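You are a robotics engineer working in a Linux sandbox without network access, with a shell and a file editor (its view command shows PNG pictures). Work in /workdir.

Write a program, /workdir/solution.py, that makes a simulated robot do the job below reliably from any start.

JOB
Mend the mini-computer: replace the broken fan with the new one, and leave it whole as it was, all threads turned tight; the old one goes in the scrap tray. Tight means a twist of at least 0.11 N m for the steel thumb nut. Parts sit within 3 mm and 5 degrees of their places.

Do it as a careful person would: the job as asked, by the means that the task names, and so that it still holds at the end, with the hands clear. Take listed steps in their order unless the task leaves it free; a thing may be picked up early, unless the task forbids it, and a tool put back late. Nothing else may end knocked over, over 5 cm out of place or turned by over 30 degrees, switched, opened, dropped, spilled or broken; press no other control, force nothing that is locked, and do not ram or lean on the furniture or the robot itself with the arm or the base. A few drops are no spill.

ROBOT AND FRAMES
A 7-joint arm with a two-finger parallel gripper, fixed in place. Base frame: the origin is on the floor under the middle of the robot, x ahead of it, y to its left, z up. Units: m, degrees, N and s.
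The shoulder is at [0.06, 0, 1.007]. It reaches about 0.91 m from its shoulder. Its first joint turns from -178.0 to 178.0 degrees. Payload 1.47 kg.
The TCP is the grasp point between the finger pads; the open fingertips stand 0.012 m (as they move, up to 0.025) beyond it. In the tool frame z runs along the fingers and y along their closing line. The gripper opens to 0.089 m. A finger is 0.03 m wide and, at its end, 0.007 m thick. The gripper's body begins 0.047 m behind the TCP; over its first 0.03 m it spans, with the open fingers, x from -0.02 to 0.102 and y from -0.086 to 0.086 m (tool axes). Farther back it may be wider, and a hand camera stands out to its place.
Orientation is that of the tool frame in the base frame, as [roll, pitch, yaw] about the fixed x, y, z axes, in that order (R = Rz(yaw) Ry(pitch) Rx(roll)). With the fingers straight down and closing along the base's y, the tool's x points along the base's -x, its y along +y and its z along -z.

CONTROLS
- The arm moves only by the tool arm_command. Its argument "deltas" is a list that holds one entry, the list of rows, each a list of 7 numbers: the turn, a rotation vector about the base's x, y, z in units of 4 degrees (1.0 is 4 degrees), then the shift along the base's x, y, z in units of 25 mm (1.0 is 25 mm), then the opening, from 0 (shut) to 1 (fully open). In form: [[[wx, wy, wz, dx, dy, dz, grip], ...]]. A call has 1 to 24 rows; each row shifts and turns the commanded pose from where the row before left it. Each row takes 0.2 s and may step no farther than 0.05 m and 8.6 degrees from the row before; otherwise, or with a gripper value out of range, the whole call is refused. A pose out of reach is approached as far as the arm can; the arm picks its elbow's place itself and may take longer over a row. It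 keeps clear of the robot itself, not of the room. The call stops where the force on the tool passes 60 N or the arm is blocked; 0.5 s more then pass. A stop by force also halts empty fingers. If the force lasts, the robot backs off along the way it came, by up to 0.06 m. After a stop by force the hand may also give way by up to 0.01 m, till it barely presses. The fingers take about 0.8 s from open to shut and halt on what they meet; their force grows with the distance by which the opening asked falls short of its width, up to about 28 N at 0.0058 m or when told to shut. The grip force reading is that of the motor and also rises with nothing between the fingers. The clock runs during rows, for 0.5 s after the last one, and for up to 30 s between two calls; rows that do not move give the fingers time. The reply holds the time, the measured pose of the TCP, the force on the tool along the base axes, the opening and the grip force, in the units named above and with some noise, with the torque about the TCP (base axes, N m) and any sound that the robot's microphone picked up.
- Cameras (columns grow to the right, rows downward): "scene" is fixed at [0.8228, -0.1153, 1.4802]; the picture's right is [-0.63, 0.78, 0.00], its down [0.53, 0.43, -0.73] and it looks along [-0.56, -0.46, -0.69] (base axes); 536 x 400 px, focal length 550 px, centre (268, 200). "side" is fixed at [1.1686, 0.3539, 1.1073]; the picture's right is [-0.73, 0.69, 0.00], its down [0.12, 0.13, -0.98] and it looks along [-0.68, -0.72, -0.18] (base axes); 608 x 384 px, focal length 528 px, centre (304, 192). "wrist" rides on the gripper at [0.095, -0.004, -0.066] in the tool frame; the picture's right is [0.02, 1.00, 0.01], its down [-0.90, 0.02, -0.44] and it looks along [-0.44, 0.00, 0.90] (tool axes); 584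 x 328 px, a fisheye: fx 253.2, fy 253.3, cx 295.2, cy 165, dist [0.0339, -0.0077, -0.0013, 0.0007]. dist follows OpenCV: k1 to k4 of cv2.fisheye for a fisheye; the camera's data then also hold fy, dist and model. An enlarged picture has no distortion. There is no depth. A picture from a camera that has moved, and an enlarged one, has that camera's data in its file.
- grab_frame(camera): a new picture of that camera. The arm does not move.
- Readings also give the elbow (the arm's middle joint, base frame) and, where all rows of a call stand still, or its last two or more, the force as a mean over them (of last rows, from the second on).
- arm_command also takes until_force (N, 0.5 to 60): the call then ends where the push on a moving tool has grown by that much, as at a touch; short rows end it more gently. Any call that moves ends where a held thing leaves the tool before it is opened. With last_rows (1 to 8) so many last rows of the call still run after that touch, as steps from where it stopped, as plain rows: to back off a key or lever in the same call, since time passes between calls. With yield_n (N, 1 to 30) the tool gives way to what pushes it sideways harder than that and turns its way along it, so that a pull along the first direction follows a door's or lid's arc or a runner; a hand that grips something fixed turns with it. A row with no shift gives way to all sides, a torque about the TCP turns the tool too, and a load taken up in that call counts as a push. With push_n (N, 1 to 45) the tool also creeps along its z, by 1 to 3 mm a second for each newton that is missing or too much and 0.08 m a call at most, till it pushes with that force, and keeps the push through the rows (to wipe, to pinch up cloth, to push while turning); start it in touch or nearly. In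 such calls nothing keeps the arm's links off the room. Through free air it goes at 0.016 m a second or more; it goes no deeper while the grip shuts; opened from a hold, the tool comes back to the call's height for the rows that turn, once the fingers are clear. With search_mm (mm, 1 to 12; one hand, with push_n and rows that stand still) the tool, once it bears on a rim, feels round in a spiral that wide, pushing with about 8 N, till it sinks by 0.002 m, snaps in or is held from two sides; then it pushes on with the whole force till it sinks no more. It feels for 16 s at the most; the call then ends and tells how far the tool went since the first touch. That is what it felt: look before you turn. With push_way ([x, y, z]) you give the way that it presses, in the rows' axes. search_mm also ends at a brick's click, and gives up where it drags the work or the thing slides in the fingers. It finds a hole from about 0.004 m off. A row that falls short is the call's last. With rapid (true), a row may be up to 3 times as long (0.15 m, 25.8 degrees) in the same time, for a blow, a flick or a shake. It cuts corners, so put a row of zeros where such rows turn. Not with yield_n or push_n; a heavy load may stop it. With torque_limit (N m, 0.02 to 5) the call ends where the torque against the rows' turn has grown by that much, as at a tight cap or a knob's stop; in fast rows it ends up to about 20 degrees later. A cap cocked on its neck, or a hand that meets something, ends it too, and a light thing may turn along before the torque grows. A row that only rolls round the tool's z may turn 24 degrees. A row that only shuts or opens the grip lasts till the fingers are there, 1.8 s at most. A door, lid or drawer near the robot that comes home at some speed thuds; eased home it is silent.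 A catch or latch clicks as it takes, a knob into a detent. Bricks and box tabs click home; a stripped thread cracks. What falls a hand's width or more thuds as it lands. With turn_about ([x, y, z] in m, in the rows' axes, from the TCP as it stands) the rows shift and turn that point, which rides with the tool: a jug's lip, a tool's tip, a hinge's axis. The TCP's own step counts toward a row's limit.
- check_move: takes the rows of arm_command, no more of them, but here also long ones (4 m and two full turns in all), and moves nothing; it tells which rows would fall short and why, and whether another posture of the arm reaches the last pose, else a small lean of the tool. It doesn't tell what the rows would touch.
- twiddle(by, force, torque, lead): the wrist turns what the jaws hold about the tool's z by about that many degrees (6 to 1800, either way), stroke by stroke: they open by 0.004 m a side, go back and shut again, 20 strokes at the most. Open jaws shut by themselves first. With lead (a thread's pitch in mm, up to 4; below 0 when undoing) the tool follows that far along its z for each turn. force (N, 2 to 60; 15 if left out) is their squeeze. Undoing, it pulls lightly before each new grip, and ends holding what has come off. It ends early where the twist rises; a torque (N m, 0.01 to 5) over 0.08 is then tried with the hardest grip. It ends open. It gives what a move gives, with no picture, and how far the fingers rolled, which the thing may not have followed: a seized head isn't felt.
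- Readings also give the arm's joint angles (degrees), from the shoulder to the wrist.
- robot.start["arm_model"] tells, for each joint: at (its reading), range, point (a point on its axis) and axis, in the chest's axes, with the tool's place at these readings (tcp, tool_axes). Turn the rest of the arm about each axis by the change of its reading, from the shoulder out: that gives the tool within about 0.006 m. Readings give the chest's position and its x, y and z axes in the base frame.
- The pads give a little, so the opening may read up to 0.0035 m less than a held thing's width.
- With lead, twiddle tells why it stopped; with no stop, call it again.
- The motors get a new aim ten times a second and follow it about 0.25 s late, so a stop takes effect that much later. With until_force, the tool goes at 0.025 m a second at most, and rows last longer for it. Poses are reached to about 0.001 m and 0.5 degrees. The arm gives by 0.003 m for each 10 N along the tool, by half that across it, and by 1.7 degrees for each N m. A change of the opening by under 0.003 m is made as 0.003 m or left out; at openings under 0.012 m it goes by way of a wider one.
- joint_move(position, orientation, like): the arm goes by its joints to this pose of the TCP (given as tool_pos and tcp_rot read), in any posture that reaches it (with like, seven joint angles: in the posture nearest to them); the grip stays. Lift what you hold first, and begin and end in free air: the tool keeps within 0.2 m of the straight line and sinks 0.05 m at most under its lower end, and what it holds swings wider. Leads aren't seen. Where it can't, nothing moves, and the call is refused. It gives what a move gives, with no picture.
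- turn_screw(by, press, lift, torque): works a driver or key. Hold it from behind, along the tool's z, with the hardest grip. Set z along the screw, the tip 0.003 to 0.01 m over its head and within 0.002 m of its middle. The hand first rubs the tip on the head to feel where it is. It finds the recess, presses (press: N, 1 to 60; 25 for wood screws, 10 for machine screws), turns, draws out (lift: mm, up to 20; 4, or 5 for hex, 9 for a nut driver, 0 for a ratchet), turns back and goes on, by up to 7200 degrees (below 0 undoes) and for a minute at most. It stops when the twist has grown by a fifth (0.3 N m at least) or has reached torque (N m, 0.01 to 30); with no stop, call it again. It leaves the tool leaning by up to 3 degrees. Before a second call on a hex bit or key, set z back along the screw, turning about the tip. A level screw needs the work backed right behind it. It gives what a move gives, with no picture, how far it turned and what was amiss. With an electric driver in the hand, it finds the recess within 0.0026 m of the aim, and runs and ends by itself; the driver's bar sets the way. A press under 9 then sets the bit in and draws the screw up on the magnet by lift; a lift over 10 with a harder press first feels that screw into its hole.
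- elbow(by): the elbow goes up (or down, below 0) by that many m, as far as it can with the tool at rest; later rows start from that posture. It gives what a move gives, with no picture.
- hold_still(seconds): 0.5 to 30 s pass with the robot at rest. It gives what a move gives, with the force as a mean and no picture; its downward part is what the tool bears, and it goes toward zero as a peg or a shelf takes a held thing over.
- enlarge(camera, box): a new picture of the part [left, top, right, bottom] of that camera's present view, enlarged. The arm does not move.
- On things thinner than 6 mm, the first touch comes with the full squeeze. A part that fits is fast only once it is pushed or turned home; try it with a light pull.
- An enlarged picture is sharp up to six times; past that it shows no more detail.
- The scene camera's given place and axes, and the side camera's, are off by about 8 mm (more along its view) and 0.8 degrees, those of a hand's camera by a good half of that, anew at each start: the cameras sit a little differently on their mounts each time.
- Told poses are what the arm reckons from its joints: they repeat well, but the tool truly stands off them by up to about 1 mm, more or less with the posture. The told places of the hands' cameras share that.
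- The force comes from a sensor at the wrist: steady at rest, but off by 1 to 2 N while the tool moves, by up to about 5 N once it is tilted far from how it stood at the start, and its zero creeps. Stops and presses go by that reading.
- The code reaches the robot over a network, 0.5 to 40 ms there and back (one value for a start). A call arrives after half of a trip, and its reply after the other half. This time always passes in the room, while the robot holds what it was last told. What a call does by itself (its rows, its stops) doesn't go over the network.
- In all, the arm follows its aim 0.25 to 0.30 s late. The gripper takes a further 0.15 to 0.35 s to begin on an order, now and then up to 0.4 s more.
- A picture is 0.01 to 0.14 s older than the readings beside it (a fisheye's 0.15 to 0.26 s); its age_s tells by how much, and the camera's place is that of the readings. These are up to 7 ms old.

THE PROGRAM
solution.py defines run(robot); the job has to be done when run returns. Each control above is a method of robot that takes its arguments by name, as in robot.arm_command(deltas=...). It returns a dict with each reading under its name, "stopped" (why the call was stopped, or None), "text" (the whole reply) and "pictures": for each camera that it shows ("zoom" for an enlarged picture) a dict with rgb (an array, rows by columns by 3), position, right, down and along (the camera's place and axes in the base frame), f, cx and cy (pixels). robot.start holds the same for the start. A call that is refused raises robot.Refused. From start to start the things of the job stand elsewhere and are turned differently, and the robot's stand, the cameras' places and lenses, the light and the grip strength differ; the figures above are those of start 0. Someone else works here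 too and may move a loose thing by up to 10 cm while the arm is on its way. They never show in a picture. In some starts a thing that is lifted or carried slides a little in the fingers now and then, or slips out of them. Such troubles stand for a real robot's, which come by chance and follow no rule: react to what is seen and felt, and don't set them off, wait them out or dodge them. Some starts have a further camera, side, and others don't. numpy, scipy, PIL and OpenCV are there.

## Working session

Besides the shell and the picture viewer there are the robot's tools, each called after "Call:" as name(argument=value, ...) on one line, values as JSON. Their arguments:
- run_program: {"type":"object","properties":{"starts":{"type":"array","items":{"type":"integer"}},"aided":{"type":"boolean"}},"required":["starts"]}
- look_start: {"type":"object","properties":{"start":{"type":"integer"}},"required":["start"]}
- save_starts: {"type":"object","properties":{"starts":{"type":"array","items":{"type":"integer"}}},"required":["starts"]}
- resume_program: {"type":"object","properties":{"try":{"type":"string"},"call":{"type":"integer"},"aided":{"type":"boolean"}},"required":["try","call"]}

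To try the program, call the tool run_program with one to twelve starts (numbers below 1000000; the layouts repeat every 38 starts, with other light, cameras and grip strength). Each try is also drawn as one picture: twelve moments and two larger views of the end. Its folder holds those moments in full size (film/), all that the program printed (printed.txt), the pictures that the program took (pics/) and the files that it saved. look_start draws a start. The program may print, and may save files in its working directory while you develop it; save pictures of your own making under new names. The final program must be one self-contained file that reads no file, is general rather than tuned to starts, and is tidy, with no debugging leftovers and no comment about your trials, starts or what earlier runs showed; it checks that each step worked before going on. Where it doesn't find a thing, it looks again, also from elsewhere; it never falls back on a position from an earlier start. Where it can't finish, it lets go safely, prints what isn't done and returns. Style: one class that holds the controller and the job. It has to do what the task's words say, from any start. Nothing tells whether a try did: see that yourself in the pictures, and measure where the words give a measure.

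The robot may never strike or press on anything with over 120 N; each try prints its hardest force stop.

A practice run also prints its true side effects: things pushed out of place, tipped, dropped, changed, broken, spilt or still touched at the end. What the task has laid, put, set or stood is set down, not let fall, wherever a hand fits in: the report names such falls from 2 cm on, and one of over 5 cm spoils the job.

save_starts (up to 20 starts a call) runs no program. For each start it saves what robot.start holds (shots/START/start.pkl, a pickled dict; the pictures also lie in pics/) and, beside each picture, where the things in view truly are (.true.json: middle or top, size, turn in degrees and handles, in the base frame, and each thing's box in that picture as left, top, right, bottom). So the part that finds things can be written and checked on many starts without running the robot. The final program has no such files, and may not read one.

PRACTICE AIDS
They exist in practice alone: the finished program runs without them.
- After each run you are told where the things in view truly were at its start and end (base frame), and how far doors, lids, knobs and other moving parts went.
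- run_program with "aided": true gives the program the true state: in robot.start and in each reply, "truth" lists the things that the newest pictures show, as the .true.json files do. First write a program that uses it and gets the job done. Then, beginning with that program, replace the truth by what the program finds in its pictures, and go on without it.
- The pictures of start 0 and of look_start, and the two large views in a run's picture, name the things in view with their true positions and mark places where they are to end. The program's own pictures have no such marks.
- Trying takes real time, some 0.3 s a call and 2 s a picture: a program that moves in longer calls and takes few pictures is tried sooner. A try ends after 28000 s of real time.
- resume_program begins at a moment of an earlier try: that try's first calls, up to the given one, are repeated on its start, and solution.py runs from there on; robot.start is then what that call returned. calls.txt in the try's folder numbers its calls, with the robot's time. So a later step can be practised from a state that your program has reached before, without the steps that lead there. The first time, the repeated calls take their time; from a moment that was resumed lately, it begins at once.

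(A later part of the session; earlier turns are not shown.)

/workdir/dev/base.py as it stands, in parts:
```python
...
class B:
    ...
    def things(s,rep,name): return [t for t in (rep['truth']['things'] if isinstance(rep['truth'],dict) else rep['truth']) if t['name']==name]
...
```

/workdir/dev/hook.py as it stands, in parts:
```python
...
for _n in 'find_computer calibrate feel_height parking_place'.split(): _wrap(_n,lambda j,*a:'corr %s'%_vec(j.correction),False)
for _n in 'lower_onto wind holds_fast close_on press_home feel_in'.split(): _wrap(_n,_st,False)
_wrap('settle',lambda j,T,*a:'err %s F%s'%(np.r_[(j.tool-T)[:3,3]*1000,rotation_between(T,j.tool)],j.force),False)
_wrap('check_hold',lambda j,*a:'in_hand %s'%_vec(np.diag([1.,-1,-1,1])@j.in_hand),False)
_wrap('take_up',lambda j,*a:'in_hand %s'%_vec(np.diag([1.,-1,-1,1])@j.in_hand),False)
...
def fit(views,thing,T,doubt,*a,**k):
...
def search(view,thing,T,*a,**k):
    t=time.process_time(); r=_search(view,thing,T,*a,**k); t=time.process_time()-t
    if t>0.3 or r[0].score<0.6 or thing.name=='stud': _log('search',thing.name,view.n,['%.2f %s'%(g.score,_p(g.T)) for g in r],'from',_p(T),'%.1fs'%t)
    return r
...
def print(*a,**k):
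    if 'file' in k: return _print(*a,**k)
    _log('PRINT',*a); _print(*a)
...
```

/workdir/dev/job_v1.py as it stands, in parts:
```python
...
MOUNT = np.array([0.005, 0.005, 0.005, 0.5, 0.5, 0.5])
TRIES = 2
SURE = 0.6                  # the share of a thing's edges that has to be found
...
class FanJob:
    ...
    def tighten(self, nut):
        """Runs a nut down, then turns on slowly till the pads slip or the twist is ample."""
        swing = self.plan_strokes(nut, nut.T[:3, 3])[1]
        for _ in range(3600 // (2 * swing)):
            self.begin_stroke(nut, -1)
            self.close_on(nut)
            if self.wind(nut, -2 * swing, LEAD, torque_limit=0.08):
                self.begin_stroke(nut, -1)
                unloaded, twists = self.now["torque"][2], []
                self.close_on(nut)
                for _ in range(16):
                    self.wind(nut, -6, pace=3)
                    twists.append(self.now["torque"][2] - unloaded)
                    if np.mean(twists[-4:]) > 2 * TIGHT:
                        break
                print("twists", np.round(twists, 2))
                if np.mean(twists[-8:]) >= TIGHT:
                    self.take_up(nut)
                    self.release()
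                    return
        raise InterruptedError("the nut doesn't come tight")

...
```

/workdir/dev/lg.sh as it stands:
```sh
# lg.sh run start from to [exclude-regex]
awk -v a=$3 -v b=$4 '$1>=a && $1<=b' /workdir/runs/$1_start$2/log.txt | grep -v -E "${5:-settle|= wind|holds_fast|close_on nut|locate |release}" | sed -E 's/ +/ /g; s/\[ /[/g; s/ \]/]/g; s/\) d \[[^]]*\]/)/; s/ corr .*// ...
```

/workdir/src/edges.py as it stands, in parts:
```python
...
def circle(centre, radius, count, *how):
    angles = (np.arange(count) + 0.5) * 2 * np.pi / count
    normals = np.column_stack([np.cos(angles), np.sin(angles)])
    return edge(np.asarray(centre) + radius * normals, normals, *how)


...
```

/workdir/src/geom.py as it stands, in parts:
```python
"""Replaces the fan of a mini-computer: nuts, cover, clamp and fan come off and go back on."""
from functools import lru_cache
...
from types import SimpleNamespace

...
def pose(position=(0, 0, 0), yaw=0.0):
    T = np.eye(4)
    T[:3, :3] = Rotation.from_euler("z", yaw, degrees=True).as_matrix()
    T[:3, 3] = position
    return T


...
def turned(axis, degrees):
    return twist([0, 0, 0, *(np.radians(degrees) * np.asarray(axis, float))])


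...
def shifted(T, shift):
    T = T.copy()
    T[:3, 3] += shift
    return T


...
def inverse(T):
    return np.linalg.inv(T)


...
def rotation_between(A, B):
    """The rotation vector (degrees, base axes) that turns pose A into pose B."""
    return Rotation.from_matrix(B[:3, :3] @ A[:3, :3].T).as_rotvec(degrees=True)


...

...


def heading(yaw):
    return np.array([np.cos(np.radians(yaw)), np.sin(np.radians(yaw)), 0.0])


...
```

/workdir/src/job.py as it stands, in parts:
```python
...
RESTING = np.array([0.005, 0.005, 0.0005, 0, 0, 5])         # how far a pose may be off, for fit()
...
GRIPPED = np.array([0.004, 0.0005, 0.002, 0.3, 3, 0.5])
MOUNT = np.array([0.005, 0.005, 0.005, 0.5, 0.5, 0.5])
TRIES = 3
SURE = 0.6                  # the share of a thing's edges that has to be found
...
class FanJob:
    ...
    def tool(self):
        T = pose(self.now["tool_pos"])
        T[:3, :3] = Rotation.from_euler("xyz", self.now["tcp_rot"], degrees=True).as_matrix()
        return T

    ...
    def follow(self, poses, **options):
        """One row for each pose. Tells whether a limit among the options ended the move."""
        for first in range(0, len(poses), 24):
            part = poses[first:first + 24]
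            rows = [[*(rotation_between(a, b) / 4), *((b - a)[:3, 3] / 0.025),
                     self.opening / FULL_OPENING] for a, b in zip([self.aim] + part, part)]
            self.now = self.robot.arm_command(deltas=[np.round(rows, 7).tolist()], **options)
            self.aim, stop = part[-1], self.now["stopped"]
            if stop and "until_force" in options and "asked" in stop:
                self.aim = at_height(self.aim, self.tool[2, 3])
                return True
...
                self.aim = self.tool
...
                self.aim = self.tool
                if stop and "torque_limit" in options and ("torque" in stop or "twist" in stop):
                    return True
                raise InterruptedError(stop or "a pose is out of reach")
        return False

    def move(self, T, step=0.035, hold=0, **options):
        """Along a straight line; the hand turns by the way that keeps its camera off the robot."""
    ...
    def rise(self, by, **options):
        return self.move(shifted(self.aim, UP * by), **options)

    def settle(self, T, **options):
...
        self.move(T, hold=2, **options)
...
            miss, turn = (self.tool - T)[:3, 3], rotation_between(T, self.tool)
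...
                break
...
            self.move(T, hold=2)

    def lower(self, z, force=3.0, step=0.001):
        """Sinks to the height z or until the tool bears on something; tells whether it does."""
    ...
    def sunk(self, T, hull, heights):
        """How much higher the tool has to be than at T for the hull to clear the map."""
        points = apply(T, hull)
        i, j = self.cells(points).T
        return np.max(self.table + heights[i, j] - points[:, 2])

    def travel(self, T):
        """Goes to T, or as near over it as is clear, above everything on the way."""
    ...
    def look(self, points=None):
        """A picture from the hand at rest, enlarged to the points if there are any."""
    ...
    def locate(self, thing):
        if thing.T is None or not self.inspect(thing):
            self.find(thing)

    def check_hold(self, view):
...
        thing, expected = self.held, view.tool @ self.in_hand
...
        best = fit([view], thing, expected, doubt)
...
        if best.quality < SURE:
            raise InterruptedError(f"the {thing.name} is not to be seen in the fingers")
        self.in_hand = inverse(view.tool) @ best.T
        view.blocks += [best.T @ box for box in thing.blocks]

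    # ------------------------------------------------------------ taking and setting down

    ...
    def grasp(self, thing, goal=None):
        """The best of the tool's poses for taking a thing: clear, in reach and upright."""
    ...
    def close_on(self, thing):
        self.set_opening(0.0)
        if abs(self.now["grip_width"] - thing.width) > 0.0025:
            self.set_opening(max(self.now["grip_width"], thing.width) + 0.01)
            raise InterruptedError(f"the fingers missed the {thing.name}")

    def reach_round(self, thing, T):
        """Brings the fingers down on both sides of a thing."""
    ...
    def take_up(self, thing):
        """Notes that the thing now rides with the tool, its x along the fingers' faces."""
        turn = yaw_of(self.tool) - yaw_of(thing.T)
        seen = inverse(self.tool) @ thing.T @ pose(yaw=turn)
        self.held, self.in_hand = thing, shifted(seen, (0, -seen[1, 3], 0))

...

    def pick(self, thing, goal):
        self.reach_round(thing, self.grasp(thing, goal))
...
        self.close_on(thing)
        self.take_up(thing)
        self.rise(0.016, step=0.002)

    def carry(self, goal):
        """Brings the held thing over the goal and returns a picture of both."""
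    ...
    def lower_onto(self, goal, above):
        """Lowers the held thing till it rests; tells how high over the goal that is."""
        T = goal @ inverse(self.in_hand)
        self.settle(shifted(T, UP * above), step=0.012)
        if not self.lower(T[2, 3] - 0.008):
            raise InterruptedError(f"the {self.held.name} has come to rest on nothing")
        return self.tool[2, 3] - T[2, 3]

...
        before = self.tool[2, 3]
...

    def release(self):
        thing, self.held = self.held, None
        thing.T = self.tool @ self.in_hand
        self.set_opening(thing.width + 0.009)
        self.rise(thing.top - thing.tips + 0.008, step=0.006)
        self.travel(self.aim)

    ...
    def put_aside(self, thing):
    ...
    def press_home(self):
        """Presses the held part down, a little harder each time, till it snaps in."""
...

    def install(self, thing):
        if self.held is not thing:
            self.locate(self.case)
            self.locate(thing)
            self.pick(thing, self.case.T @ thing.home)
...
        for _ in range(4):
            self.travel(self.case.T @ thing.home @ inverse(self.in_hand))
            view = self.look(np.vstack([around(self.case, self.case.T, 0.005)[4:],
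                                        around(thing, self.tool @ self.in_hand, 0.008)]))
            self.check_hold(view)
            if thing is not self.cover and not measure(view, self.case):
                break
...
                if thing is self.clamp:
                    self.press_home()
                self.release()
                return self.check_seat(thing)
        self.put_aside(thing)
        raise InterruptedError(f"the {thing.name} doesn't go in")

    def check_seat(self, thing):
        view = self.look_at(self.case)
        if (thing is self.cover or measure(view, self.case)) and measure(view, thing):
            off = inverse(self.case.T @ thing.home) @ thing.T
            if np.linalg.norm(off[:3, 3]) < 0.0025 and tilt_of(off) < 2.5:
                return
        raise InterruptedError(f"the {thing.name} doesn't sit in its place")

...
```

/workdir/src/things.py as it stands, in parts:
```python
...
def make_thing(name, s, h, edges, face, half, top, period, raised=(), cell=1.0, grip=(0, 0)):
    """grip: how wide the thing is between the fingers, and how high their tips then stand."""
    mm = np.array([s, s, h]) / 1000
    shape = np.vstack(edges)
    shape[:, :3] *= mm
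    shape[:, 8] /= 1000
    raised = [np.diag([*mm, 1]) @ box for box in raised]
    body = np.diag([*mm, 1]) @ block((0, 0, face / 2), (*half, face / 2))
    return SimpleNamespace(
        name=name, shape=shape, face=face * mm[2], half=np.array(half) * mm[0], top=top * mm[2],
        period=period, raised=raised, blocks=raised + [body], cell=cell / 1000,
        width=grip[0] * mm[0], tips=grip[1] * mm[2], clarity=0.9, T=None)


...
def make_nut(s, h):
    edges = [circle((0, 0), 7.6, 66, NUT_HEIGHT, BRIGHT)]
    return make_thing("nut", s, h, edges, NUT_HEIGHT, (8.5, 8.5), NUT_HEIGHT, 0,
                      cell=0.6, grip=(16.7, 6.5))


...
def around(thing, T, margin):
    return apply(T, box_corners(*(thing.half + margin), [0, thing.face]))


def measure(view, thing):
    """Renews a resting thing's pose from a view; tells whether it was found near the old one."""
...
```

```bash
cd /workdir && cat > dev/ed.py <<'EOF'
import re
def sub(path,old,new):
    s=open(path).read(); assert s.count(old)==1,(s.count(old),old); open(path,'w').write(s.replace(old,new))
def method(name,new,path='/workdir/src/job.py'):
    "replace a whole method (or delete it)"
    s=open(path).read(); m=re.search(r'^    def %s\(.*?(?=^    def |^    # ---|^    @|^\ndef |\Z)'%name,s,re.S|re.M); assert m,name
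    open(path,'w').write(s[:m.start()]+(new.strip('\n')+'\n\n' if new else '')+s[m.end():])
def func(name,new,path):
    s=open(path).read(); m=re.search(r'^def %s\(.*?(?=^def |^# ---|^class |\Z)'%name,s,re.S|re.M); assert m,name
    end=s[m.end():]; open(path,'w').write(s[:m.start()]+(new.strip('\n')+('\n\n\n' if end else '\n') if new else '')+end)
J='/workdir/src/job.py'; TH='/workdir/src/things.py'; ED='/workdir/src/edges.py'; GE='/workdir/src/geom.py'; HK='/workdir/dev/hook.py'
EOF
python - <<'EOF'
exec(open('/workdir/dev/ed.py').read())
method('settle','''
    def settle(self, T, **options):
        """Goes to T as closely as the arm's steps of a millimetre and half a degree allow."""
        self.move(T, hold=2, **options)
        for _ in range(3):
            miss, turn = (self.tool - T)[:3, 3], rotation_between(T, self.tool)
            miss = T[:3, :3] @ beyond(miss @ T[:3, :3], 0.0007)
            turn = T[:3, :3] @ beyond(turn @ T[:3, :3], 0.45)
            if not (miss.any() or turn.any()):
                break
            self.aim = pose(T[:3, 3] + 0.7 * miss) @ turned(turn, 0.7) @ shifted(T, -T[:3, 3])
            self.move(T, hold=2)
''')
sub(GE,'def heading(yaw):','''def beyond(values, limit):
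    return values * (np.abs(values) > limit)


def heading(yaw):''')
method('pick','''
    def gauge(self, thing):
        """Measures a thing between the open fingers, and how large it appears from there."""
        view = self.look(around(thing, thing.T, 0.008))
        doubt = RESTING * [1, 1, 0, 0, 0, thing.period > 0]
        result = fit([view], thing, thing.T, doubt, scale=0.02)
        if result.quality < SURE or np.linalg.norm((result.T - thing.T)[:3, 3]) > 0.003:
            raise InterruptedError(f"the {thing.name} is no longer where it was")
        thing.T, thing.clarity = result.T, result.quality
        thing.shape[:, :2] *= result.scale

    def pick(self, thing, goal):
        self.reach_round(thing, self.grasp(thing, goal))
        self.gauge(thing)
        self.close_on(thing)
        self.take_up(thing)
        self.rise(0.016, step=0.002)
''')
method('check_hold','''
    def check_hold(self, view):
        """Measures how the held thing sits in the fingers: it may have slid or swung in them."""
        thing, expected = self.held, view.tool @ self.in_hand
        doubt = GRIPPED * ([1] * 6 if thing.period else [1, 1, 1, 0, 0, 0])
        best = fit([view], thing, expected, doubt)
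        if best.quality < 0.9 * thing.clarity:
            for x, z, swing in product((0, -0.006, 0.006), (0, 0.005), (0, -10, 10)):
                slid = view.tool @ pose((x, 0, z)) @ turned((0, 1, 0), swing) @ self.in_hand
                other = fit([view], thing, slid, doubt, (0.004, 0.003, 0.0015, 0.0008, 0.0006))
                best = other if other.quality > best.quality + 0.03 else best
        if best.quality < SURE:
            raise InterruptedError(f"the {thing.name} is not to be seen in the fingers")
        self.in_hand = inverse(view.tool) @ best.T
        view.blocks += [best.T @ box for box in thing.blocks]
''')
sub(GE,'from functools import lru_cache\n','from functools import lru_cache\nfrom itertools import product\n')
sub(TH,'tips=grip[1] * mm[2], T=None)','tips=grip[1] * mm[2], clarity=0.9, T=None)')
sub(TH,'circle((0, 0), 7.8, 66','circle((0, 0), 7.6, 66')
sub(J,'''    def release(self):''','''    def feel_in(self):
        """Rubs the held thing round on its pins till it sinks; tells how far it has sunk."""
        before = self.tool[2, 3]
        self.follow([self.aim] * 4, push_n=6, search_mm=3)
        return before - self.tool[2, 3]

    def release(self):''')
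sub(J,'''            if stop or "out of reach" in self.now["text"]:
                self.aim = self.tool
''','''            if "search_mm" in options:
                self.aim = self.tool
            elif stop or "out of reach" in self.now["text"]:
                self.aim = self.tool
''')
method('install','''
    def install(self, thing):
        if self.held is not thing:
            self.locate(self.case)
            self.locate(thing)
            self.pick(thing, self.case.T @ thing.home)
        play = 0.003 if thing is self.clamp else 0.0015
        for _ in range(4):
            self.travel(self.case.T @ thing.home @ inverse(self.in_hand))
            view = self.look(np.vstack([around(self.case, self.case.T, 0.005)[4:],
                                        around(thing, self.tool @ self.in_hand, 0.008)]))
            self.check_hold(view)
            if thing is not self.cover and not measure(view, self.case):
                break
            gap = self.lower_onto(self.case.T @ thing.home, 0.012)
            if play < gap < 0.009:
                gap -= self.feel_in()
            if gap <= play:
                if thing is self.clamp:
                    self.press_home()
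                self.release()
                return self.check_seat(thing)
        self.put_aside(thing)
        raise InterruptedError(f"the {thing.name} doesn't go in")
''')
sub(J,'TRIES = 2','TRIES = 3')
sub(J,'''                print("twists", np.round(twists, 2))
''','')
sub(HK,"'lower_onto wind holds_fast close_on press_home'","'lower_onto wind holds_fast close_on press_home feel_in'")
EOF
sh dev/build.sh; sh dev/lg.sh 013 0 965 1012 'settle|locate '; sed -n '/^1[01][0-9][0-9]/p' runs/013_start0/log.txt | sed -n 1,14p | cut -c1-160
```

```text
1376 solution.py
 977.1 = close_on nut tool (350.0 -403.4 754.7 y-47.8 t0.1) F[0.28 0. 0.41] Tq[0.03, 0.09, 0.0] w14.9
 977.1 = take_up nut in_hand [0.06 0. -31.84 0. -0.1 -0.]
 986.3 fit nut [704] q0.98 s1.00 (438.0 -509.5 798.9 y54.8 t0.3) TRUE d[1. 1.5 2.1] dy -78.8
 986.3 = check_hold view704 in_hand [-0.84 -0.01 -31.79 0. -0.1 -0.]
 986.3 search stud 704 ['0.81 (438.0 -508.8 781.7 y54.6)'] from (438.3 -508.8 781.7 y54.6) 0.0s
 986.3 fit stud [704] q0.91 s1.00 (437.9 -508.9 781.7 y54.6) 
 996.1 = lower_onto (437.9 -508.9 781.7 y54.6) 0.0081 -> 0.0020 tool (437.8 -508.7 815.4 y54.7 t0.4) F[0.2 0.1 0.9] Tq[-0.01, 0.02, 0.0] w14.9
1003.7 = wind nut -216 0.0000 -> False tool (438.3 -508.2 814.1 y-161.3 t0.1) F[4.1 0.3 -0.7] Tq[0.08, -0.1, 0.0] w14.9
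1007.2 = holds_fast 0.2800 -> True tool (438.3 -508.2 814.1 y-161.3 t0.2) F[2.8 1.2 -1.1] Tq[0.07, -0.13, -0.01] w14.9
1007.2 tighten nut 
1011.8 = wind nut 215.8977 -> False tool (438.1 -508.0 814.9 y55.0 t0.4) F[0.2 -0.2 0.4] Tq[0.03, 0.02, 0.0] w23.5 ff0
1003.7   = wind nut -216 0.0000 -> False tool (438.3 -508.2 814.1 y-161.3 t0.1) F[ 4.1  0.3 -0.7] Tq[0.08, -0.1, 0.0] w14.9 ff28
1007.2   = holds_fast 0.2800 -> True tool (438.3 -508.2 814.1 y-161.3 t0.2) F[ 2.8  1.2 -1.1] Tq[0.07, -0.13, -0.01] w14.9 ff28
1007.2  tighten nut 
1011.8   = wind nut 215.8977 -> False tool (438.1 -508.0 814.9 y55.0 t0.4) F[ 0.2 -0.2  0.4] Tq[0.03, 0.02, 0.0] w23.5 ff0
1017.6   = settle (437.9 -508.9 814.4 y54.6 t0.0) -> None err [ 0.26 -0.14  0.    0.14  0.02 -0.29] F[0.   0.01 0.27]
1019.4   = close_on nut -> None tool (437.7 -508.8 814.4 y54.5 t0.2) F[-0.99  0.9   0.29] Tq[0.01, 0.01, 0.0] w14.9 ff28
1022.5   = wind nut -216 0.0000 -> False tool (436.6 -509.1 813.7 y-161.9 t0.1) F[-3.1  0.2  0.2] Tq[-0.07, -0.03, 0.0] w14.9 ff27
1027.0   = wind nut 216.0000 -> False tool (438.3 -509.4 814.6 y54.6 t0.3) F[0.3 0.2 0.1] Tq[-0.02, 0.03, -0.01] w23.5 ff0
1032.9   = settle (437.9 -508.9 813.9 y54.6 t0.0) -> None err [-0.34 -0.24  0.25 -0.   -0.   -0.09] F[0.12 0.06 0.09]
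1034.7   = close_on nut -> None tool (438.4 -508.4 814.0 y54.5 t0.0) F[-0.12  0.36  0.33] Tq[0.01, 0.02, -0.01] w15.1 ff28
1037.8   = wind nut -216 0.0000 -> False tool (436.5 -508.8 813.3 y-161.8 t0.1) F[-2.1  0.2  0. ] Tq[-0.03, 0.02, 0.0] w15.1 ff28
1042.5   = wind nut 216.0000 -> False tool (438.2 -508.2 814.0 y54.8 t0.4) F[0.4 0.  0.1] Tq[0.0, 0.07, -0.01] w24.0 ff0
1048.3   = settle (437.9 -508.9 813.5 y54.6 t0.0) -> None err [-0.24  0.06  0.4  -0.07 -0.44 -0.4 ] F[0.25 0.04 0.05]
1049.9   = close_on nut -> None tool (437.4 -508.5 813.8 y54.1 t0.4) F[-0.45  0.61  0.32] Tq[0.04, 0.08, -0.01] w15.1 ff28
```

Call:
run_program(starts=[2,3,4,5,6,7,8,9,10,16,17,31], aided=true)

```text
start 2: the program ran to its end; ended at 605 s after 403 calls; force stops 0; side effects: none; picture: runs/018_start2/film.png
truly, at the start (base frame, m): new fan middle [0.226, -0.457, 0.691], turned 45.0 degrees; vented cover middle [0.372, -0.593, 0.753], turned 179.0 degrees; steel thumb nut middle [0.443, -0.539, 0.754], turned 179.0 degrees; steel thumb nut middle [0.302, -0.647, 0.754], turned 179.0 degrees; scrap top [0.188, -0.602, 0.687], turned -97.0 degrees; mini computer middle [0.372, -0.593, 0.716], turned 179.0 degrees; scrap tray middle [0.188, -0.602, 0.696], turned -97.0 degrees
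truly, at the end (base frame, m): new fan middle [0.226, -0.457, 0.691], turned 45.0 degrees; vented cover middle [0.565, -0.465, 0.695], turned -166.0 degrees; blue fan clamp middle [0.084, -0.474, 0.691], turned 179.0 degrees; steel thumb nut middle [0.412, -0.466, 0.693], turned -92.0 degrees; steel thumb nut middle [0.332, -0.458, 0.693], turned -78.0 degrees; broken fan middle [0.393, -0.592, 0.714], turned 179.0 degrees; scrap top [0.188, -0.602, 0.687], turned -97.0 degrees; mini computer middle [0.372, -0.592, 0.716], turned 179.0 degrees; scrap tray middle [0.188, -0.602, 0.696], turned -97.0 degrees; leaflet middle [0.433, -0.831, 0.81], turned -176.0 degrees
Trying again: something is in the way to the broken fan
Trying again: something is in the way to the broken fan
Trying again: something is in the way to the broken fan
Not done: scrap broken fan
t 605.3 calls 403

start 3: the program ran to its end; ended at 609 s after 418 calls; force stops 0; side effects: none; picture: runs/018_start3/film.png
truly, at the start (base frame, m): new fan middle [0.163, -0.367, 0.686], turned -69.0 degrees; vented cover middle [0.33, -0.533, 0.74], turned 169.0 degrees; steel thumb nut middle [0.413, -0.489, 0.741], turned 68.0 degrees; steel thumb nut middle [0.248, -0.577, 0.741], turned 84.0 degrees; scrap top [0.123, -0.492, 0.683], turned 161.0 degrees; mini computer middle [0.33, -0.533, 0.708], turned 169.0 degrees
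truly, at the end (base frame, m): new fan middle [0.163, -0.367, 0.686], turned -69.0 degrees; vented cover middle [0.538, -0.469, 0.69], turned 95.0 degrees; blue fan clamp middle [0.306, -0.669, 0.686], turned 170.0 degrees; steel thumb nut middle [0.402, -0.406, 0.687], turned 148.0 degrees; steel thumb nut middle [0.184, -0.637, 0.687], turned -178.0 degrees; broken fan middle [0.351, -0.535, 0.705], turned 170.0 degrees; scrap top [0.123, -0.492, 0.683], turned 161.0 degrees; mini computer middle [0.33, -0.531, 0.708], turned 170.0 degrees; scrap tray middle [0.123, -0.492, 0.692], turned 161.0 degrees; leaflet middle [0.284, -0.819, 0.803], turned 164.0 degrees
Trying again: something is in the way to the broken fan
Trying again: something is in the way to the broken fan
Trying again: something is in the way to the broken fan
Not done: scrap broken fan
t 609.0 calls 418

start 4: the program ran to its end; ended at 595 s after 399 calls; force stops 0; side effects: none; picture: runs/018_start4/film.png
truly, at the start (base frame, m): new fan middle [0.17, -0.416, 0.744], turned -31.0 degrees; vented cover middle [0.318, -0.571, 0.797], turned -177.0 degrees; steel thumb nut middle [0.383, -0.513, 0.798], turned -177.0 degrees; steel thumb nut middle [0.253, -0.629, 0.799], turned 21.0 degrees; scrap top [0.128, -0.607, 0.741], turned 125.0 degrees; scrap tray middle [0.128, -0.607, 0.75], turned 125.0 degrees; mini computer middle [0.318, -0.571, 0.766], turned -177.0 degrees; black plug middle [-0.148, -0.425, 0.743], turned -86.0 degrees; white plug middle [-0.106, -0.529, 0.742], turned -34.0 degrees
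truly, at the end (base frame, m): new fan middle [0.17, -0.416, 0.744], turned -31.0 degrees; vented cover middle [0.518, -0.482, 0.748], turned -177.0 degrees; blue fan clamp middle [0.054, -0.492, 0.744], turned -161.0 degrees; steel thumb nut middle [0.374, -0.436, 0.746], turned -80.0 degrees; steel thumb nut middle [0.262, -0.443, 0.746], turned 62.0 degrees; broken fan middle [0.338, -0.568, 0.763], turned -176.0 degrees; scrap top [0.128, -0.607, 0.741], turned 125.0 degrees; mini computer middle [0.318, -0.569, 0.766], turned -176.0 degrees; scrap tray middle [0.128, -0.607, 0.75], turned 125.0 degrees; leaflet middle [0.374, -0.827, 0.864], turned -179.0 degrees; white plug middle [-0.106, -0.529, 0.742], turned -34.0 degrees
Trying again: something is in the way to the broken fan
Trying again: something is in the way to the broken fan
Trying again: something is in the way to the broken fan
Not done: scrap broken fan
t 595.3 calls 399

start 5: the program ran to its end; ended at 638 s after 426 calls; force stops 0; side effects: none; picture: runs/018_start5/film.png
truly, at the start (base frame, m): new fan middle [0.17, -0.387, 0.705], turned 138.0 degrees; vented cover middle [0.254, -0.532, 0.765], turned 169.0 degrees; steel thumb nut middle [0.327, -0.493, 0.766], turned 169.0 degrees; steel thumb nut middle [0.18, -0.57, 0.766], turned 169.0 degrees; scrap top [0.013, -0.479, 0.701], turned -86.0 degrees; mini computer middle [0.254, -0.532, 0.729], turned 169.0 degrees; scrap tray middle [0.013, -0.479, 0.709], turned -86.0 degrees; leaflet middle [0.246, -0.764, 0.821], turned 173.0 degrees
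truly, at the end (base frame, m): new fan middle [0.17, -0.387, 0.705], turned 138.0 degrees; vented cover middle [0.429, -0.561, 0.709], turned 79.0 degrees; blue fan clamp middle [0.454, -0.412, 0.705], turned 169.0 degrees; steel thumb nut middle [0.341, -0.42, 0.707], turned 112.0 degrees; steel thumb nut middle [0.109, -0.602, 0.707], turned 128.0 degrees; broken fan middle [0.272, -0.535, 0.727], turned 169.0 degrees; scrap top [0.013, -0.479, 0.701], turned -86.0 degrees; mini computer middle [0.254, -0.531, 0.729], turned 169.0 degrees; leaflet middle [0.246, -0.764, 0.821], turned 173.0 degrees; scrap tray middle [0.013, -0.479, 0.709], turned -86.0 degrees
Trying again: something is in the way to the broken fan
Trying again: something is in the way to the broken fan
Trying again: something is in the way to the broken fan
Not done: scrap broken fan
t 637.8 calls 426

start 6: the program ran to its end; ended at 666 s after 441 calls; force stops 0; side effects: none; picture: runs/018_start6/film.png
truly, at the start (base frame, m): new fan middle [0.1, -0.44, 0.694], turned 44.0 degrees; vented cover middle [0.258, -0.544, 0.746], turned -174.0 degrees; steel thumb nut middle [0.324, -0.478, 0.746], turned -174.0 degrees; steel thumb nut middle [0.191, -0.609, 0.747], turned 57.0 degrees; scrap top [0.075, -0.625, 0.691], turned 102.0 degrees
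truly, at the end (base frame, m): new fan middle [0.1, -0.44, 0.694], turned 44.0 degrees; vented cover middle [0.45, -0.52, 0.698], turned 96.0 degrees; blue fan clamp middle [0.242, -0.68, 0.694], turned -174.0 degrees; steel thumb nut middle [0.201, -0.417, 0.696], turned 4.0 degrees; steel thumb nut middle [0.033, -0.511, 0.696], turned 35.0 degrees; broken fan middle [0.279, -0.54, 0.713], turned -174.0 degrees; scrap top [0.075, -0.625, 0.691], turned 102.0 degrees; mini computer middle [0.257, -0.542, 0.715], turned -174.0 degrees; scrap tray middle [0.075, -0.625, 0.699], turned 102.0 degrees; leaflet middle [0.213, -0.842, 0.811], turned 170.0 degrees
Trying again: something is in the way to the broken fan
Trying again: something is in the way to the broken fan
Trying again: something is in the way to the broken fan
Not done: scrap broken fan
t 665.6 calls 441

start 7: the program ran to its end; ended at 1136 s after 727 calls; force stops 0; side effects: none; picture: runs/018_start7/film.png
truly, at the start (base frame, m): new fan middle [0.545, -0.432, 0.68], turned -45.0 degrees; vented cover middle [0.451, -0.55, 0.737], turned 167.0 degrees; steel thumb nut middle [0.533, -0.511, 0.738], turned 167.0 degrees; steel thumb nut middle [0.368, -0.59, 0.738], turned 167.0 degrees; scrap top [0.267, -0.567, 0.676], turned 172.0 degrees; black plug middle [-0.015, -0.386, 0.678], turned -93.0 degrees; scrap tray middle [0.267, -0.567, 0.684], turned 172.0 degrees; white plug middle [-0.073, -0.444, 0.677], turned -98.0 degrees; mini computer middle [0.451, -0.55, 0.703], turned 167.0 degrees
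truly, at the end (base frame, m): new fan middle [0.471, -0.552, 0.701], turned -104.0 degrees; vented cover middle [0.451, -0.547, 0.737], turned 167.0 degrees; steel thumb nut middle [0.533, -0.507, 0.738], turned -175.0 degrees; steel thumb nut middle [0.368, -0.586, 0.738], turned -150.0 degrees; broken fan middle [0.265, -0.571, 0.683], turned 82.0 degrees; scrap top [0.267, -0.568, 0.676], turned 172.0 degrees; mini computer middle [0.451, -0.546, 0.703], turned 167.0 degrees; scrap tray middle [0.267, -0.568, 0.684], turned 172.0 degrees; leaflet middle [0.44, -0.851, 0.796], turned -177.0 degrees
Done.
t 1136.3 calls 727

start 8: the program ran to its end; ended at 311 s after 197 calls; force stops 0; side effects: none; picture: runs/018_start8/film.png
truly, at the start (base frame, m): new fan middle [0.065, -0.358, 0.788], turned -106.0 degrees; vented cover middle [0.317, -0.501, 0.852], turned -170.0 degrees; steel thumb nut middle [0.383, -0.428, 0.853], turned -170.0 degrees; steel thumb nut middle [0.251, -0.575, 0.853], turned -170.0 degrees; scrap top [0.128, -0.547, 0.785], turned -87.0 degrees
truly, at the end (base frame, m): new fan middle [0.065, -0.358, 0.788], turned -106.0 degrees; vented cover middle [0.317, -0.501, 0.852], turned -170.0 degrees; steel thumb nut middle [0.383, -0.428, 0.853], turned -170.0 degrees; steel thumb nut middle [0.251, -0.575, 0.853], turned -170.0 degrees; scrap top [0.128, -0.547, 0.785], turned -87.0 degrees; mini computer middle [0.317, -0.501, 0.814], turned -170.0 degrees
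Trying again: the new fan is not to be seen
Trying again: the new fan is not to be seen
Trying again: the new fan is not to be seen
t 310.9 calls 197

start 9: the program ran to its end; ended at 676 s after 444 calls; force stops 0; side effects: none; picture: runs/018_start9/film.png
truly, at the start (base frame, m): new fan middle [0.446, -0.233, 0.783], turned -25.0 degrees; vented cover middle [0.613, -0.257, 0.842], turned -125.0 degrees; steel thumb nut middle [0.608, -0.162, 0.843], turned -125.0 degrees; steel thumb nut middle [0.618, -0.351, 0.843], turned -125.0 degrees; scrap top [0.428, -0.492, 0.78], turned -158.0 degrees; mini computer middle [0.613, -0.257, 0.807], turned -125.0 degrees; scrap tray middle [0.428, -0.492, 0.789], turned -158.0 degrees
truly, at the end (base frame, m): new fan middle [0.446, -0.233, 0.783], turned -25.0 degrees; vented cover middle [0.724, -0.073, 0.788], turned -125.0 degrees; blue fan clamp middle [0.453, -0.345, 0.784], turned 161.0 degrees; steel thumb nut middle [0.541, -0.122, 0.785], turned 56.0 degrees; steel thumb nut middle [0.573, -0.418, 0.785], turned 69.0 degrees; broken fan middle [0.627, -0.239, 0.805], turned -125.0 degrees; scrap top [0.428, -0.492, 0.78], turned -158.0 degrees; mini computer middle [0.614, -0.257, 0.807], turned -125.0 degrees; leaflet middle [0.828, -0.482, 0.914], turned -156.0 degrees; scrap tray middle [0.428, -0.492, 0.789], turned -158.0 degrees
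Trying again: something is in the way to the broken fan
Trying again: something is in the way to the broken fan
Trying again: something is in the way to the broken fan
Not done: scrap broken fan
t 676.4 calls 444

start 10: the program ran to its end; ended at 222 s after 140 calls; force stops 0; side effects: none; picture: runs/018_start10/film.png
truly, at the start (base frame, m): new fan middle [0.239, -0.613, 0.807], turned 128.0 degrees; vented cover middle [0.41, -0.516, 0.867], turned 168.0 degrees; steel thumb nut middle [0.502, -0.47, 0.868], turned 168.0 degrees; steel thumb nut middle [0.318, -0.562, 0.868], turned 168.0 degrees; scrap top [0.166, -0.422, 0.804], turned 20.0 degrees; scrap tray middle [0.166, -0.422, 0.812], turned 20.0 degrees; mini computer middle [0.41, -0.516, 0.831], turned 168.0 degrees
truly, at the end (base frame, m): new fan middle [0.239, -0.613, 0.807], turned 128.0 degrees; vented cover middle [0.41, -0.516, 0.867], turned 168.0 degrees; steel thumb nut middle [0.502, -0.47, 0.868], turned 168.0 degrees; steel thumb nut middle [0.318, -0.562, 0.868], turned 168.0 degrees; scrap top [0.166, -0.422, 0.804], turned 20.0 degrees; mini computer middle [0.41, -0.516, 0.831], turned 168.0 degrees; scrap tray middle [0.166, -0.422, 0.812], turned 20.0 degrees
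Trying again: the scrap tray is not to be seen
Trying again: the scrap tray is not to be seen
Trying again: the scrap tray is not to be seen
t 222.2 calls 140

start 16: the program ran to its end; ended at 687 s after 379 calls; force stops 0; side effects: mc nut1 is still touched; picture: runs/018_start16/film.png
truly, at the start (base frame, m): new fan middle [0.388, -0.509, 0.7], turned 107.0 degrees; vented cover middle [0.4, -0.62, 0.755], turned -172.0 degrees; steel thumb nut middle [0.457, -0.56, 0.756], turned -172.0 degrees; steel thumb nut middle [0.343, -0.681, 0.757], turned 4.0 degrees; scrap top [0.22, -0.662, 0.697], turned -139.0 degrees; black plug middle [-0.057, -0.465, 0.699], turned -92.0 degrees; white plug middle [-0.084, -0.539, 0.698], turned -141.0 degrees; scrap tray middle [0.22, -0.662, 0.705], turned -139.0 degrees; mini computer middle [0.4, -0.62, 0.722], turned -172.0 degrees
truly, at the end (base frame, m): new fan middle [0.388, -0.509, 0.7], turned 107.0 degrees; vented cover middle [0.4, -0.62, 0.755], turned -172.0 degrees; steel thumb nut middle [0.296, -0.5, 0.702], turned 1.0 degrees; steel thumb nut middle [0.343, -0.68, 0.824], turned -67.0 degrees; scrap top [0.22, -0.662, 0.697], turned -139.0 degrees; mini computer middle [0.4, -0.62, 0.722], turned -172.0 degrees; scrap tray middle [0.22, -0.662, 0.705], turned -139.0 degrees; leaflet middle [0.308, -0.91, 0.816], turned 165.0 degrees
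Trying again: there is no room for the cover
Trying again: there is no room for the cover
Trying again: there is no room for the cover
Not done: remove_nut nut
t 687.1 calls 379

start 17: the program ran to its end; ended at 370 s after 206 calls; force stops 0; side effects: mc nut0 is still touched; picture: runs/018_start17/film.png
truly, at the start (base frame, m): new fan middle [0.145, -0.733, 0.728], turned 6.0 degrees; vented cover middle [0.337, -0.624, 0.788], turned 156.0 degrees; steel thumb nut middle [0.439, -0.597, 0.789], turned -84.0 degrees; steel thumb nut middle [0.235, -0.651, 0.789], turned 151.0 degrees; scrap top [0.084, -0.584, 0.724], turned -94.0 degrees; mini computer middle [0.337, -0.624, 0.752], turned 156.0 degrees
truly, at the end (base frame, m): new fan middle [0.145, -0.733, 0.728], turned 6.0 degrees; vented cover middle [0.337, -0.624, 0.788], turned 156.0 degrees; steel thumb nut middle [0.438, -0.597, 0.856], turned 87.0 degrees; steel thumb nut middle [0.235, -0.651, 0.789], turned 151.0 degrees; scrap top [0.084, -0.584, 0.724], turned -94.0 degrees; mini computer middle [0.337, -0.624, 0.752], turned 156.0 degrees; leaflet middle [0.224, -0.897, 0.859], turned 176.0 degrees; scrap tray middle [0.084, -0.584, 0.733], turned -94.0 degrees
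Trying again: there is no room for the cover
Trying again: there is no room for the cover
Trying again: there is no room for the cover
Not done: remove_nut nut
t 370.4 calls 206

start 31: the program ran to its end; ended at 561 s after 314 calls; force stops 0; side effects: mc nut1 is still touched; picture: runs/018_start31/film.png
truly, at the start (base frame, m): new fan middle [0.293, -0.521, 0.67], turned 1.0 degrees; vented cover middle [0.239, -0.682, 0.73], turned -166.0 degrees; steel thumb nut middle [0.293, -0.611, 0.731], turned -56.0 degrees; steel thumb nut middle [0.186, -0.753, 0.731], turned -14.0 degrees; scrap top [0.017, -0.67, 0.666], turned -140.0 degrees; mini computer middle [0.239, -0.682, 0.694], turned -166.0 degrees; scrap tray middle [0.017, -0.67, 0.674], turned -140.0 degrees; black plug middle [-0.207, -0.464, 0.668], turned -94.0 degrees
truly, at the end (base frame, m): new fan middle [0.293, -0.521, 0.67], turned 1.0 degrees; vented cover middle [0.24, -0.682, 0.73], turned -165.0 degrees; steel thumb nut middle [0.199, -0.554, 0.672], turned -7.0 degrees; steel thumb nut middle [0.186, -0.754, 0.798], turned -109.0 degrees; scrap top [0.017, -0.67, 0.666], turned -140.0 degrees; mini computer middle [0.24, -0.682, 0.694], turned -165.0 degrees; leaflet middle [0.206, -0.934, 0.787], turned 161.0 degrees; scrap tray middle [0.017, -0.67, 0.674], turned -140.0 degrees; white plug middle [-0.212, -0.606, 0.668], turned -110.0 degrees
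Trying again: there is no room for the cover
Trying again: there is no room for the cover
Trying again: there is no room for the cover
Not done: remove_nut nut
t 560.5 calls 314
```

```bash
cd /workdir; for s in 2 4 9; do grep -A7 -m1 "pick broken" runs/018_start$s/log.txt | cut -c1-170; done; grep -A6 -m1 "pick broken" runs/018_start7/log.txt | cut -c1-170; ls runs/018_start2/film | tr '\n' ' '; ls runs/018_start2/pics | grep png | tail -8 | tr '\n' ' '
```

```text
 545.7   pick broken fan (187.0 -603.5 687.8 y-96.7 t0.0) 
 550.9    = settle (392.8 -592.6 747.3 y-90.8 t0.0) -> None err [ 0.29 -0.39  0.37  0.1   0.2   0.24] F[-0.12  0.05  0.36]
 554.1    !!! pick InterruptedError('something is in the way to the broken fan')
 554.1  PRINT Trying again: something is in the way to the broken fan
 554.1  recover 
 559.0  scrap broken fan 
 559.0   locate scrap tray 
 564.5    fit scrap tray [372] q1.00 seen0.75 (187.1 -603.6 683.8 y83.3 t0.0) d [-0.11 -0.08  0.03  0.    0.   -0.02] TRUE d[ 0.9  1.6 -0.8] dyaw -0.3 tilt 0
 526.4   pick broken fan (129.4 -605.2 741.2 y-55.1 t0.0) 
 534.9    = settle (338.0 -569.5 795.7 y-86.5 t0.0) -> None err [-0.06  0.32  0.41 -0.    0.   -0.  ] F[0.14 0.07 0.65]
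 538.0    !!! pick InterruptedError('something is in the way to the broken fan')
 538.0  PRINT Trying again: something is in the way to the broken fan
 538.0  recover 
 542.6  scrap broken fan 
 542.6   locate scrap tray 
 550.2    fit scrap tray [369] q1.00 seen0.75 (129.6 -605.4 737.2 y34.9 t0.0) d [ 0.12 -0.27 -0.04  0.    0.   -0.  ] TRUE d[-1.6 -1.6 -0.2] dyaw 0.1 tilt 0
 614.5   pick broken fan (427.0 -491.2 778.1 y-68.7 t0.0) 
 620.6    = settle (625.7 -239.7 837.1 y-35.0 t0.0) -> None err [-0.14  0.6  -0.59 -0.16  0.11  0.04] F[ 0.43 -0.47  0.5 ]
 623.9    !!! pick InterruptedError('something is in the way to the broken fan')
 623.9  PRINT Trying again: something is in the way to the broken fan
 623.9  recover 
 628.7  scrap broken fan 
 628.7   locate scrap tray 
 635.0    fit scrap tray [414] q1.00 seen0.75 (427.6 -493.7 774.2 y21.5 t0.0) d [-1.5   0.11  0.12  0.    0.    0.11] TRUE d[0.4 1.7 1.8] dyaw 0.5 tilt 0
 583.8   pick broken fan (265.2 -566.0 674.2 y-97.6 t0.0) 
 591.3    = settle (471.3 -552.7 733.3 y-12.9 t0.0) -> None err [ 0.33  0.06  0.03 -0.12 -0.08  0.26] F[-0.29 -0.04  0.64]
 594.6    = settle (471.3 -552.7 718.1 y-12.9 t0.0) -> None err [ 0.03  0.36  0.43 -0.12 -0.08  0.26] F[-0.18 -0.31  0.62]
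 595.6    fit broken fan [389] q0.99 seen0.74 (471.4 -552.6 693.4 y-12.9 t0.0) d [ 0.12  0.11  0.    0.    0.   -0.01] TRUE d[-0.4 -0.4 -0.4] dyaw -0.1 tilt 0
 597.8    = close_on broken fan -> None tool (471.3 -552.4 718.6 y-12.6 t0.1) F[-0.39 -0.24  0.82] Tq[0.01, -0.08, 0.0] w58.1 ff28
 597.8    = take_up broken fan -> None in_hand [  0.1    0.   -25.19   0.1    0.1    0.  ]
 606.5    fit broken fan [396] q0.87 seen0.73 (265.7 -565.1 706.0 y-97.6 t0.3) d [-0.61  0.26  0.27 -0.08  0.25 -0.2 ] TRUE d[ 0.3  0.1 -0. ] dyaw -0.4 tilt 0
00_0s.png 01_19s.png 02_64s.png 03_89s.png 04_116s.png 05_147s.png 06_207s.png 07_257s.png 08_318s.png 09_393s.png 10_545s.png 11_605s.png 394_zoom.png 396_zoom.png 399_zoom.png 403_zoom.png 417_zoom.png 421_zoom.png 436_zoom.png 439_zoom.png 
```

```bash
cd /workdir && grep -E "search|fit |!!!|find" runs/018_start8/log.txt | sed -n 12,30p | cut -c1-200; ls runs/018_start8/pics | grep png | head -22 | tr '\n' ' '; ls runs/018_start10/pics | grep png | head -14 | tr '\n' ' '; cat dev/mont.py | head -20
```

```text
  82.3    search new fan 52 ['0.33 (85.6 -589.1 779.3 y89.4 t0.0)', '0.32 (326.6 -454.1 779.3 y31.1 t0.0)', '0.32 (7.6 -472.1 779.3 y38.9 t0.0)'] from (209.6 -556.1 779.3 y0.0 t0.0) 0.7s
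  86.5    search new fan 55 ['0.34 (203.3 -453.9 779.3 y66.0 t0.0)', '0.32 (305.3 -531.9 779.3 y7.8 t0.0)', '0.30 (315.3 -484.9 779.3 y11.7 t0.0)'] from (423.3 -446.9 779.3 y0.0 t0.0) 0.7s
  90.0    search new fan 58 ['0.31 (171.5 -507.5 779.3 y19.4 t0.0)', '0.31 (100.5 -462.5 779.3 y50.5 t0.0)', '0.30 (298.5 -471.5 779.3 y31.1 t0.0)'] from (316.5 -501.5 779.3 y0.0 t0.0) 0.6s
  94.5    search new fan 61 ['0.32 (56.4 -772.0 779.3 y81.6 t0.0)', '0.31 (98.4 -771.0 779.3 y19.4 t0.0)', '0.29 (159.4 -751.0 779.3 y81.6 t0.0)'] from (49.4 -638.0 779.3 y0.0 t0.0) 0.6s
 100.6    search new fan 64 ['0.33 (640.6 -216.9 779.3 y0.0 t0.0)', '0.32 (386.6 -431.9 779.3 y81.6 t0.0)', '0.31 (453.6 -228.9 779.3 y89.4 t0.0)'] from (583.6 -364.9 779.3 y0.0 t0.0) 0.6s
 100.6    !!! find InterruptedError('the new fan is not to be seen')
 108.4    search cover 71 ['0.99 (311.8 -498.1 870.8 y9.6 t0.0)'] from (249.3 -478.1 870.8 y0.0 t0.0) 0.9s
 108.4    fit cover [71] q0.97 seen0.66 (311.3 -499.3 870.8 y9.6 t0.0) d [-0.73 -1.14  0.    0.    0.    0.03] TRUE d[  5.7  -1.7 -30.8] dyaw 0.4 tilt 0
 108.4    fit cover [71] q0.99 seen0.86 (311.4 -499.3 870.8 y9.6 t0.0) d [ 0.09 -0.01  0.    0.    0.   -0.02] TRUE d[  5.6  -1.7 -30.8] dyaw 0.4 tilt 0
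 112.0    fit cover [74] q0.97 seen0.66 (318.7 -496.8 870.8 y9.6 t0.0) d [-0.14  0.07  0.    0.    0.    0.03] TRUE d[ -1.7  -4.2 -30.8] dyaw 0.4 tilt 0
 112.0    fit cover [74] q0.99 seen0.86 (318.7 -496.8 870.8 y9.6 t0.0) d [ 0.03 -0.03  0.    0.    0.   -0.01] TRUE d[ -1.7  -4.2 -30.8] dyaw 0.4 tilt 0
 112.0   = find_computer -> [(316.6 -501.1 838.8 y9.6 t0.0) 1.0437] corr [ 1.34  2.03 -4.96  0.17 -0.41 -0.09]
 132.7    fit cover [77, 80, 83, 86, 89] q0.95 seen0.60 (316.4 -501.6 838.8 y9.6 t0.0) d [-0.26 -0.45  0.    0.    0.   -0.04] TRUE d[0.6 0.6 1.2] dyaw 0.4 tilt 0
 132.7    fit cover [77, 80, 83, 86, 89] q0.94 seen0.83 (316.5 -501.6 838.8 y9.6 t0.0) d [ 0.08 -0.04  0.    0.    0.   -0.  ] TRUE d[0.5 0.6 1.2] dyaw 0.4 tilt 0
 176.5   find_tray [view99 view102] 
 182.6    fit scrap tray [115] q1.00 seen1.00 (126.7 -547.8 779.6 y2.8 t0.0) d [ 0.48 -0.16  0.    0.    0.   -0.2 ] TRUE d[1.3 0.8 0.4] dyaw 0.2 tilt 0
 182.6   find new fan 
 185.5    search new fan 118 ['0.32 (86.6 -588.2 779.6 y89.3 t0.0)', '0.32 (325.6 -455.2 779.6 y31.1 t0.0)', '0.31 (7.6 -471.2 779.6 y42.7 t0.0)'] from (209.6 -556.2 779.6 y0.0 t0.0) 0.7s
 189.6    search new fan 121 ['0.33 (207.3 -453.0 779.6 y66.0 t0.0)', '0.32 (327.3 -528.0 779.6 y7.8 t0.0)', '0.31 (321.3 -484.0 779.6 y7.8 t0.0)'] from (423.3 -447.0 779.6 y0.0 t0.0) 0.7s
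000_scene.png 000_side.png 000_wrist.png 001_scene.png 006_zoom.png 009_zoom.png 013_zoom.png 016_zoom.png 020_zoom.png 024_zoom.png 027_zoom.png 040_wrist.png 043_wrist.png 060_zoom.png 063_zoom.png 067_zoom.png 070_zoom.png 074_zoom.png 078_zoom.png 081_scene.png 085_zoom.png 089_zoom.png 000_scene.png 000_side.png 000_wrist.png 001_scene.png 006_zoom.png 009_zoom.png 013_zoom.png 016_zoom.png 021_zoom.png 025_zoom.png 029_zoom.png 042_wrist.png 045_wrist.png 059_scene.png import sys, cv2, numpy as np
# mont.py out cols width files...
out,cols,w=sys.argv[1],int(sys.argv[2]),int(sys.argv[3])
ims=[]
for f in sys.argv[4:]:
    im=cv2.imread(f); im=cv2.resize(im,(w,int(im.shape[0]*w/im.shape[1])),interpolation=cv2.INTER_CUBIC if w>im.shape[1] else cv2.INTER_AREA)
    cv2.putText(im,'/'.join(f.split('/')[-3::2])[-34:],(3,14),0,0.5,(0,255,255),1); ims.append(im)
rows=[]
for i in range(0,len(ims),cols):
    r=ims[i:i+cols]; h=max(x.shape[0] for x in r)
    r=[np.pad(x,((0,h-x.shape[0]),(0,0),(0,0))) for x in r]
    while len(r)<cols: r.append(r[0]*0)
    rows.append(np.hstack(r))
cv2.imwrite(out,np.vstack(rows))
```

```bash
cd /workdir && python dev/mont.py v/a.png 3 584 runs/018_start8/pics/0{40,43}_wrist.png runs/018_start2/pics/439_zoom.png runs/018_start10/pics/0{42,45}_wrist.png runs/018_start10/pics/001_scene.png
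```

```text
(no output)
```

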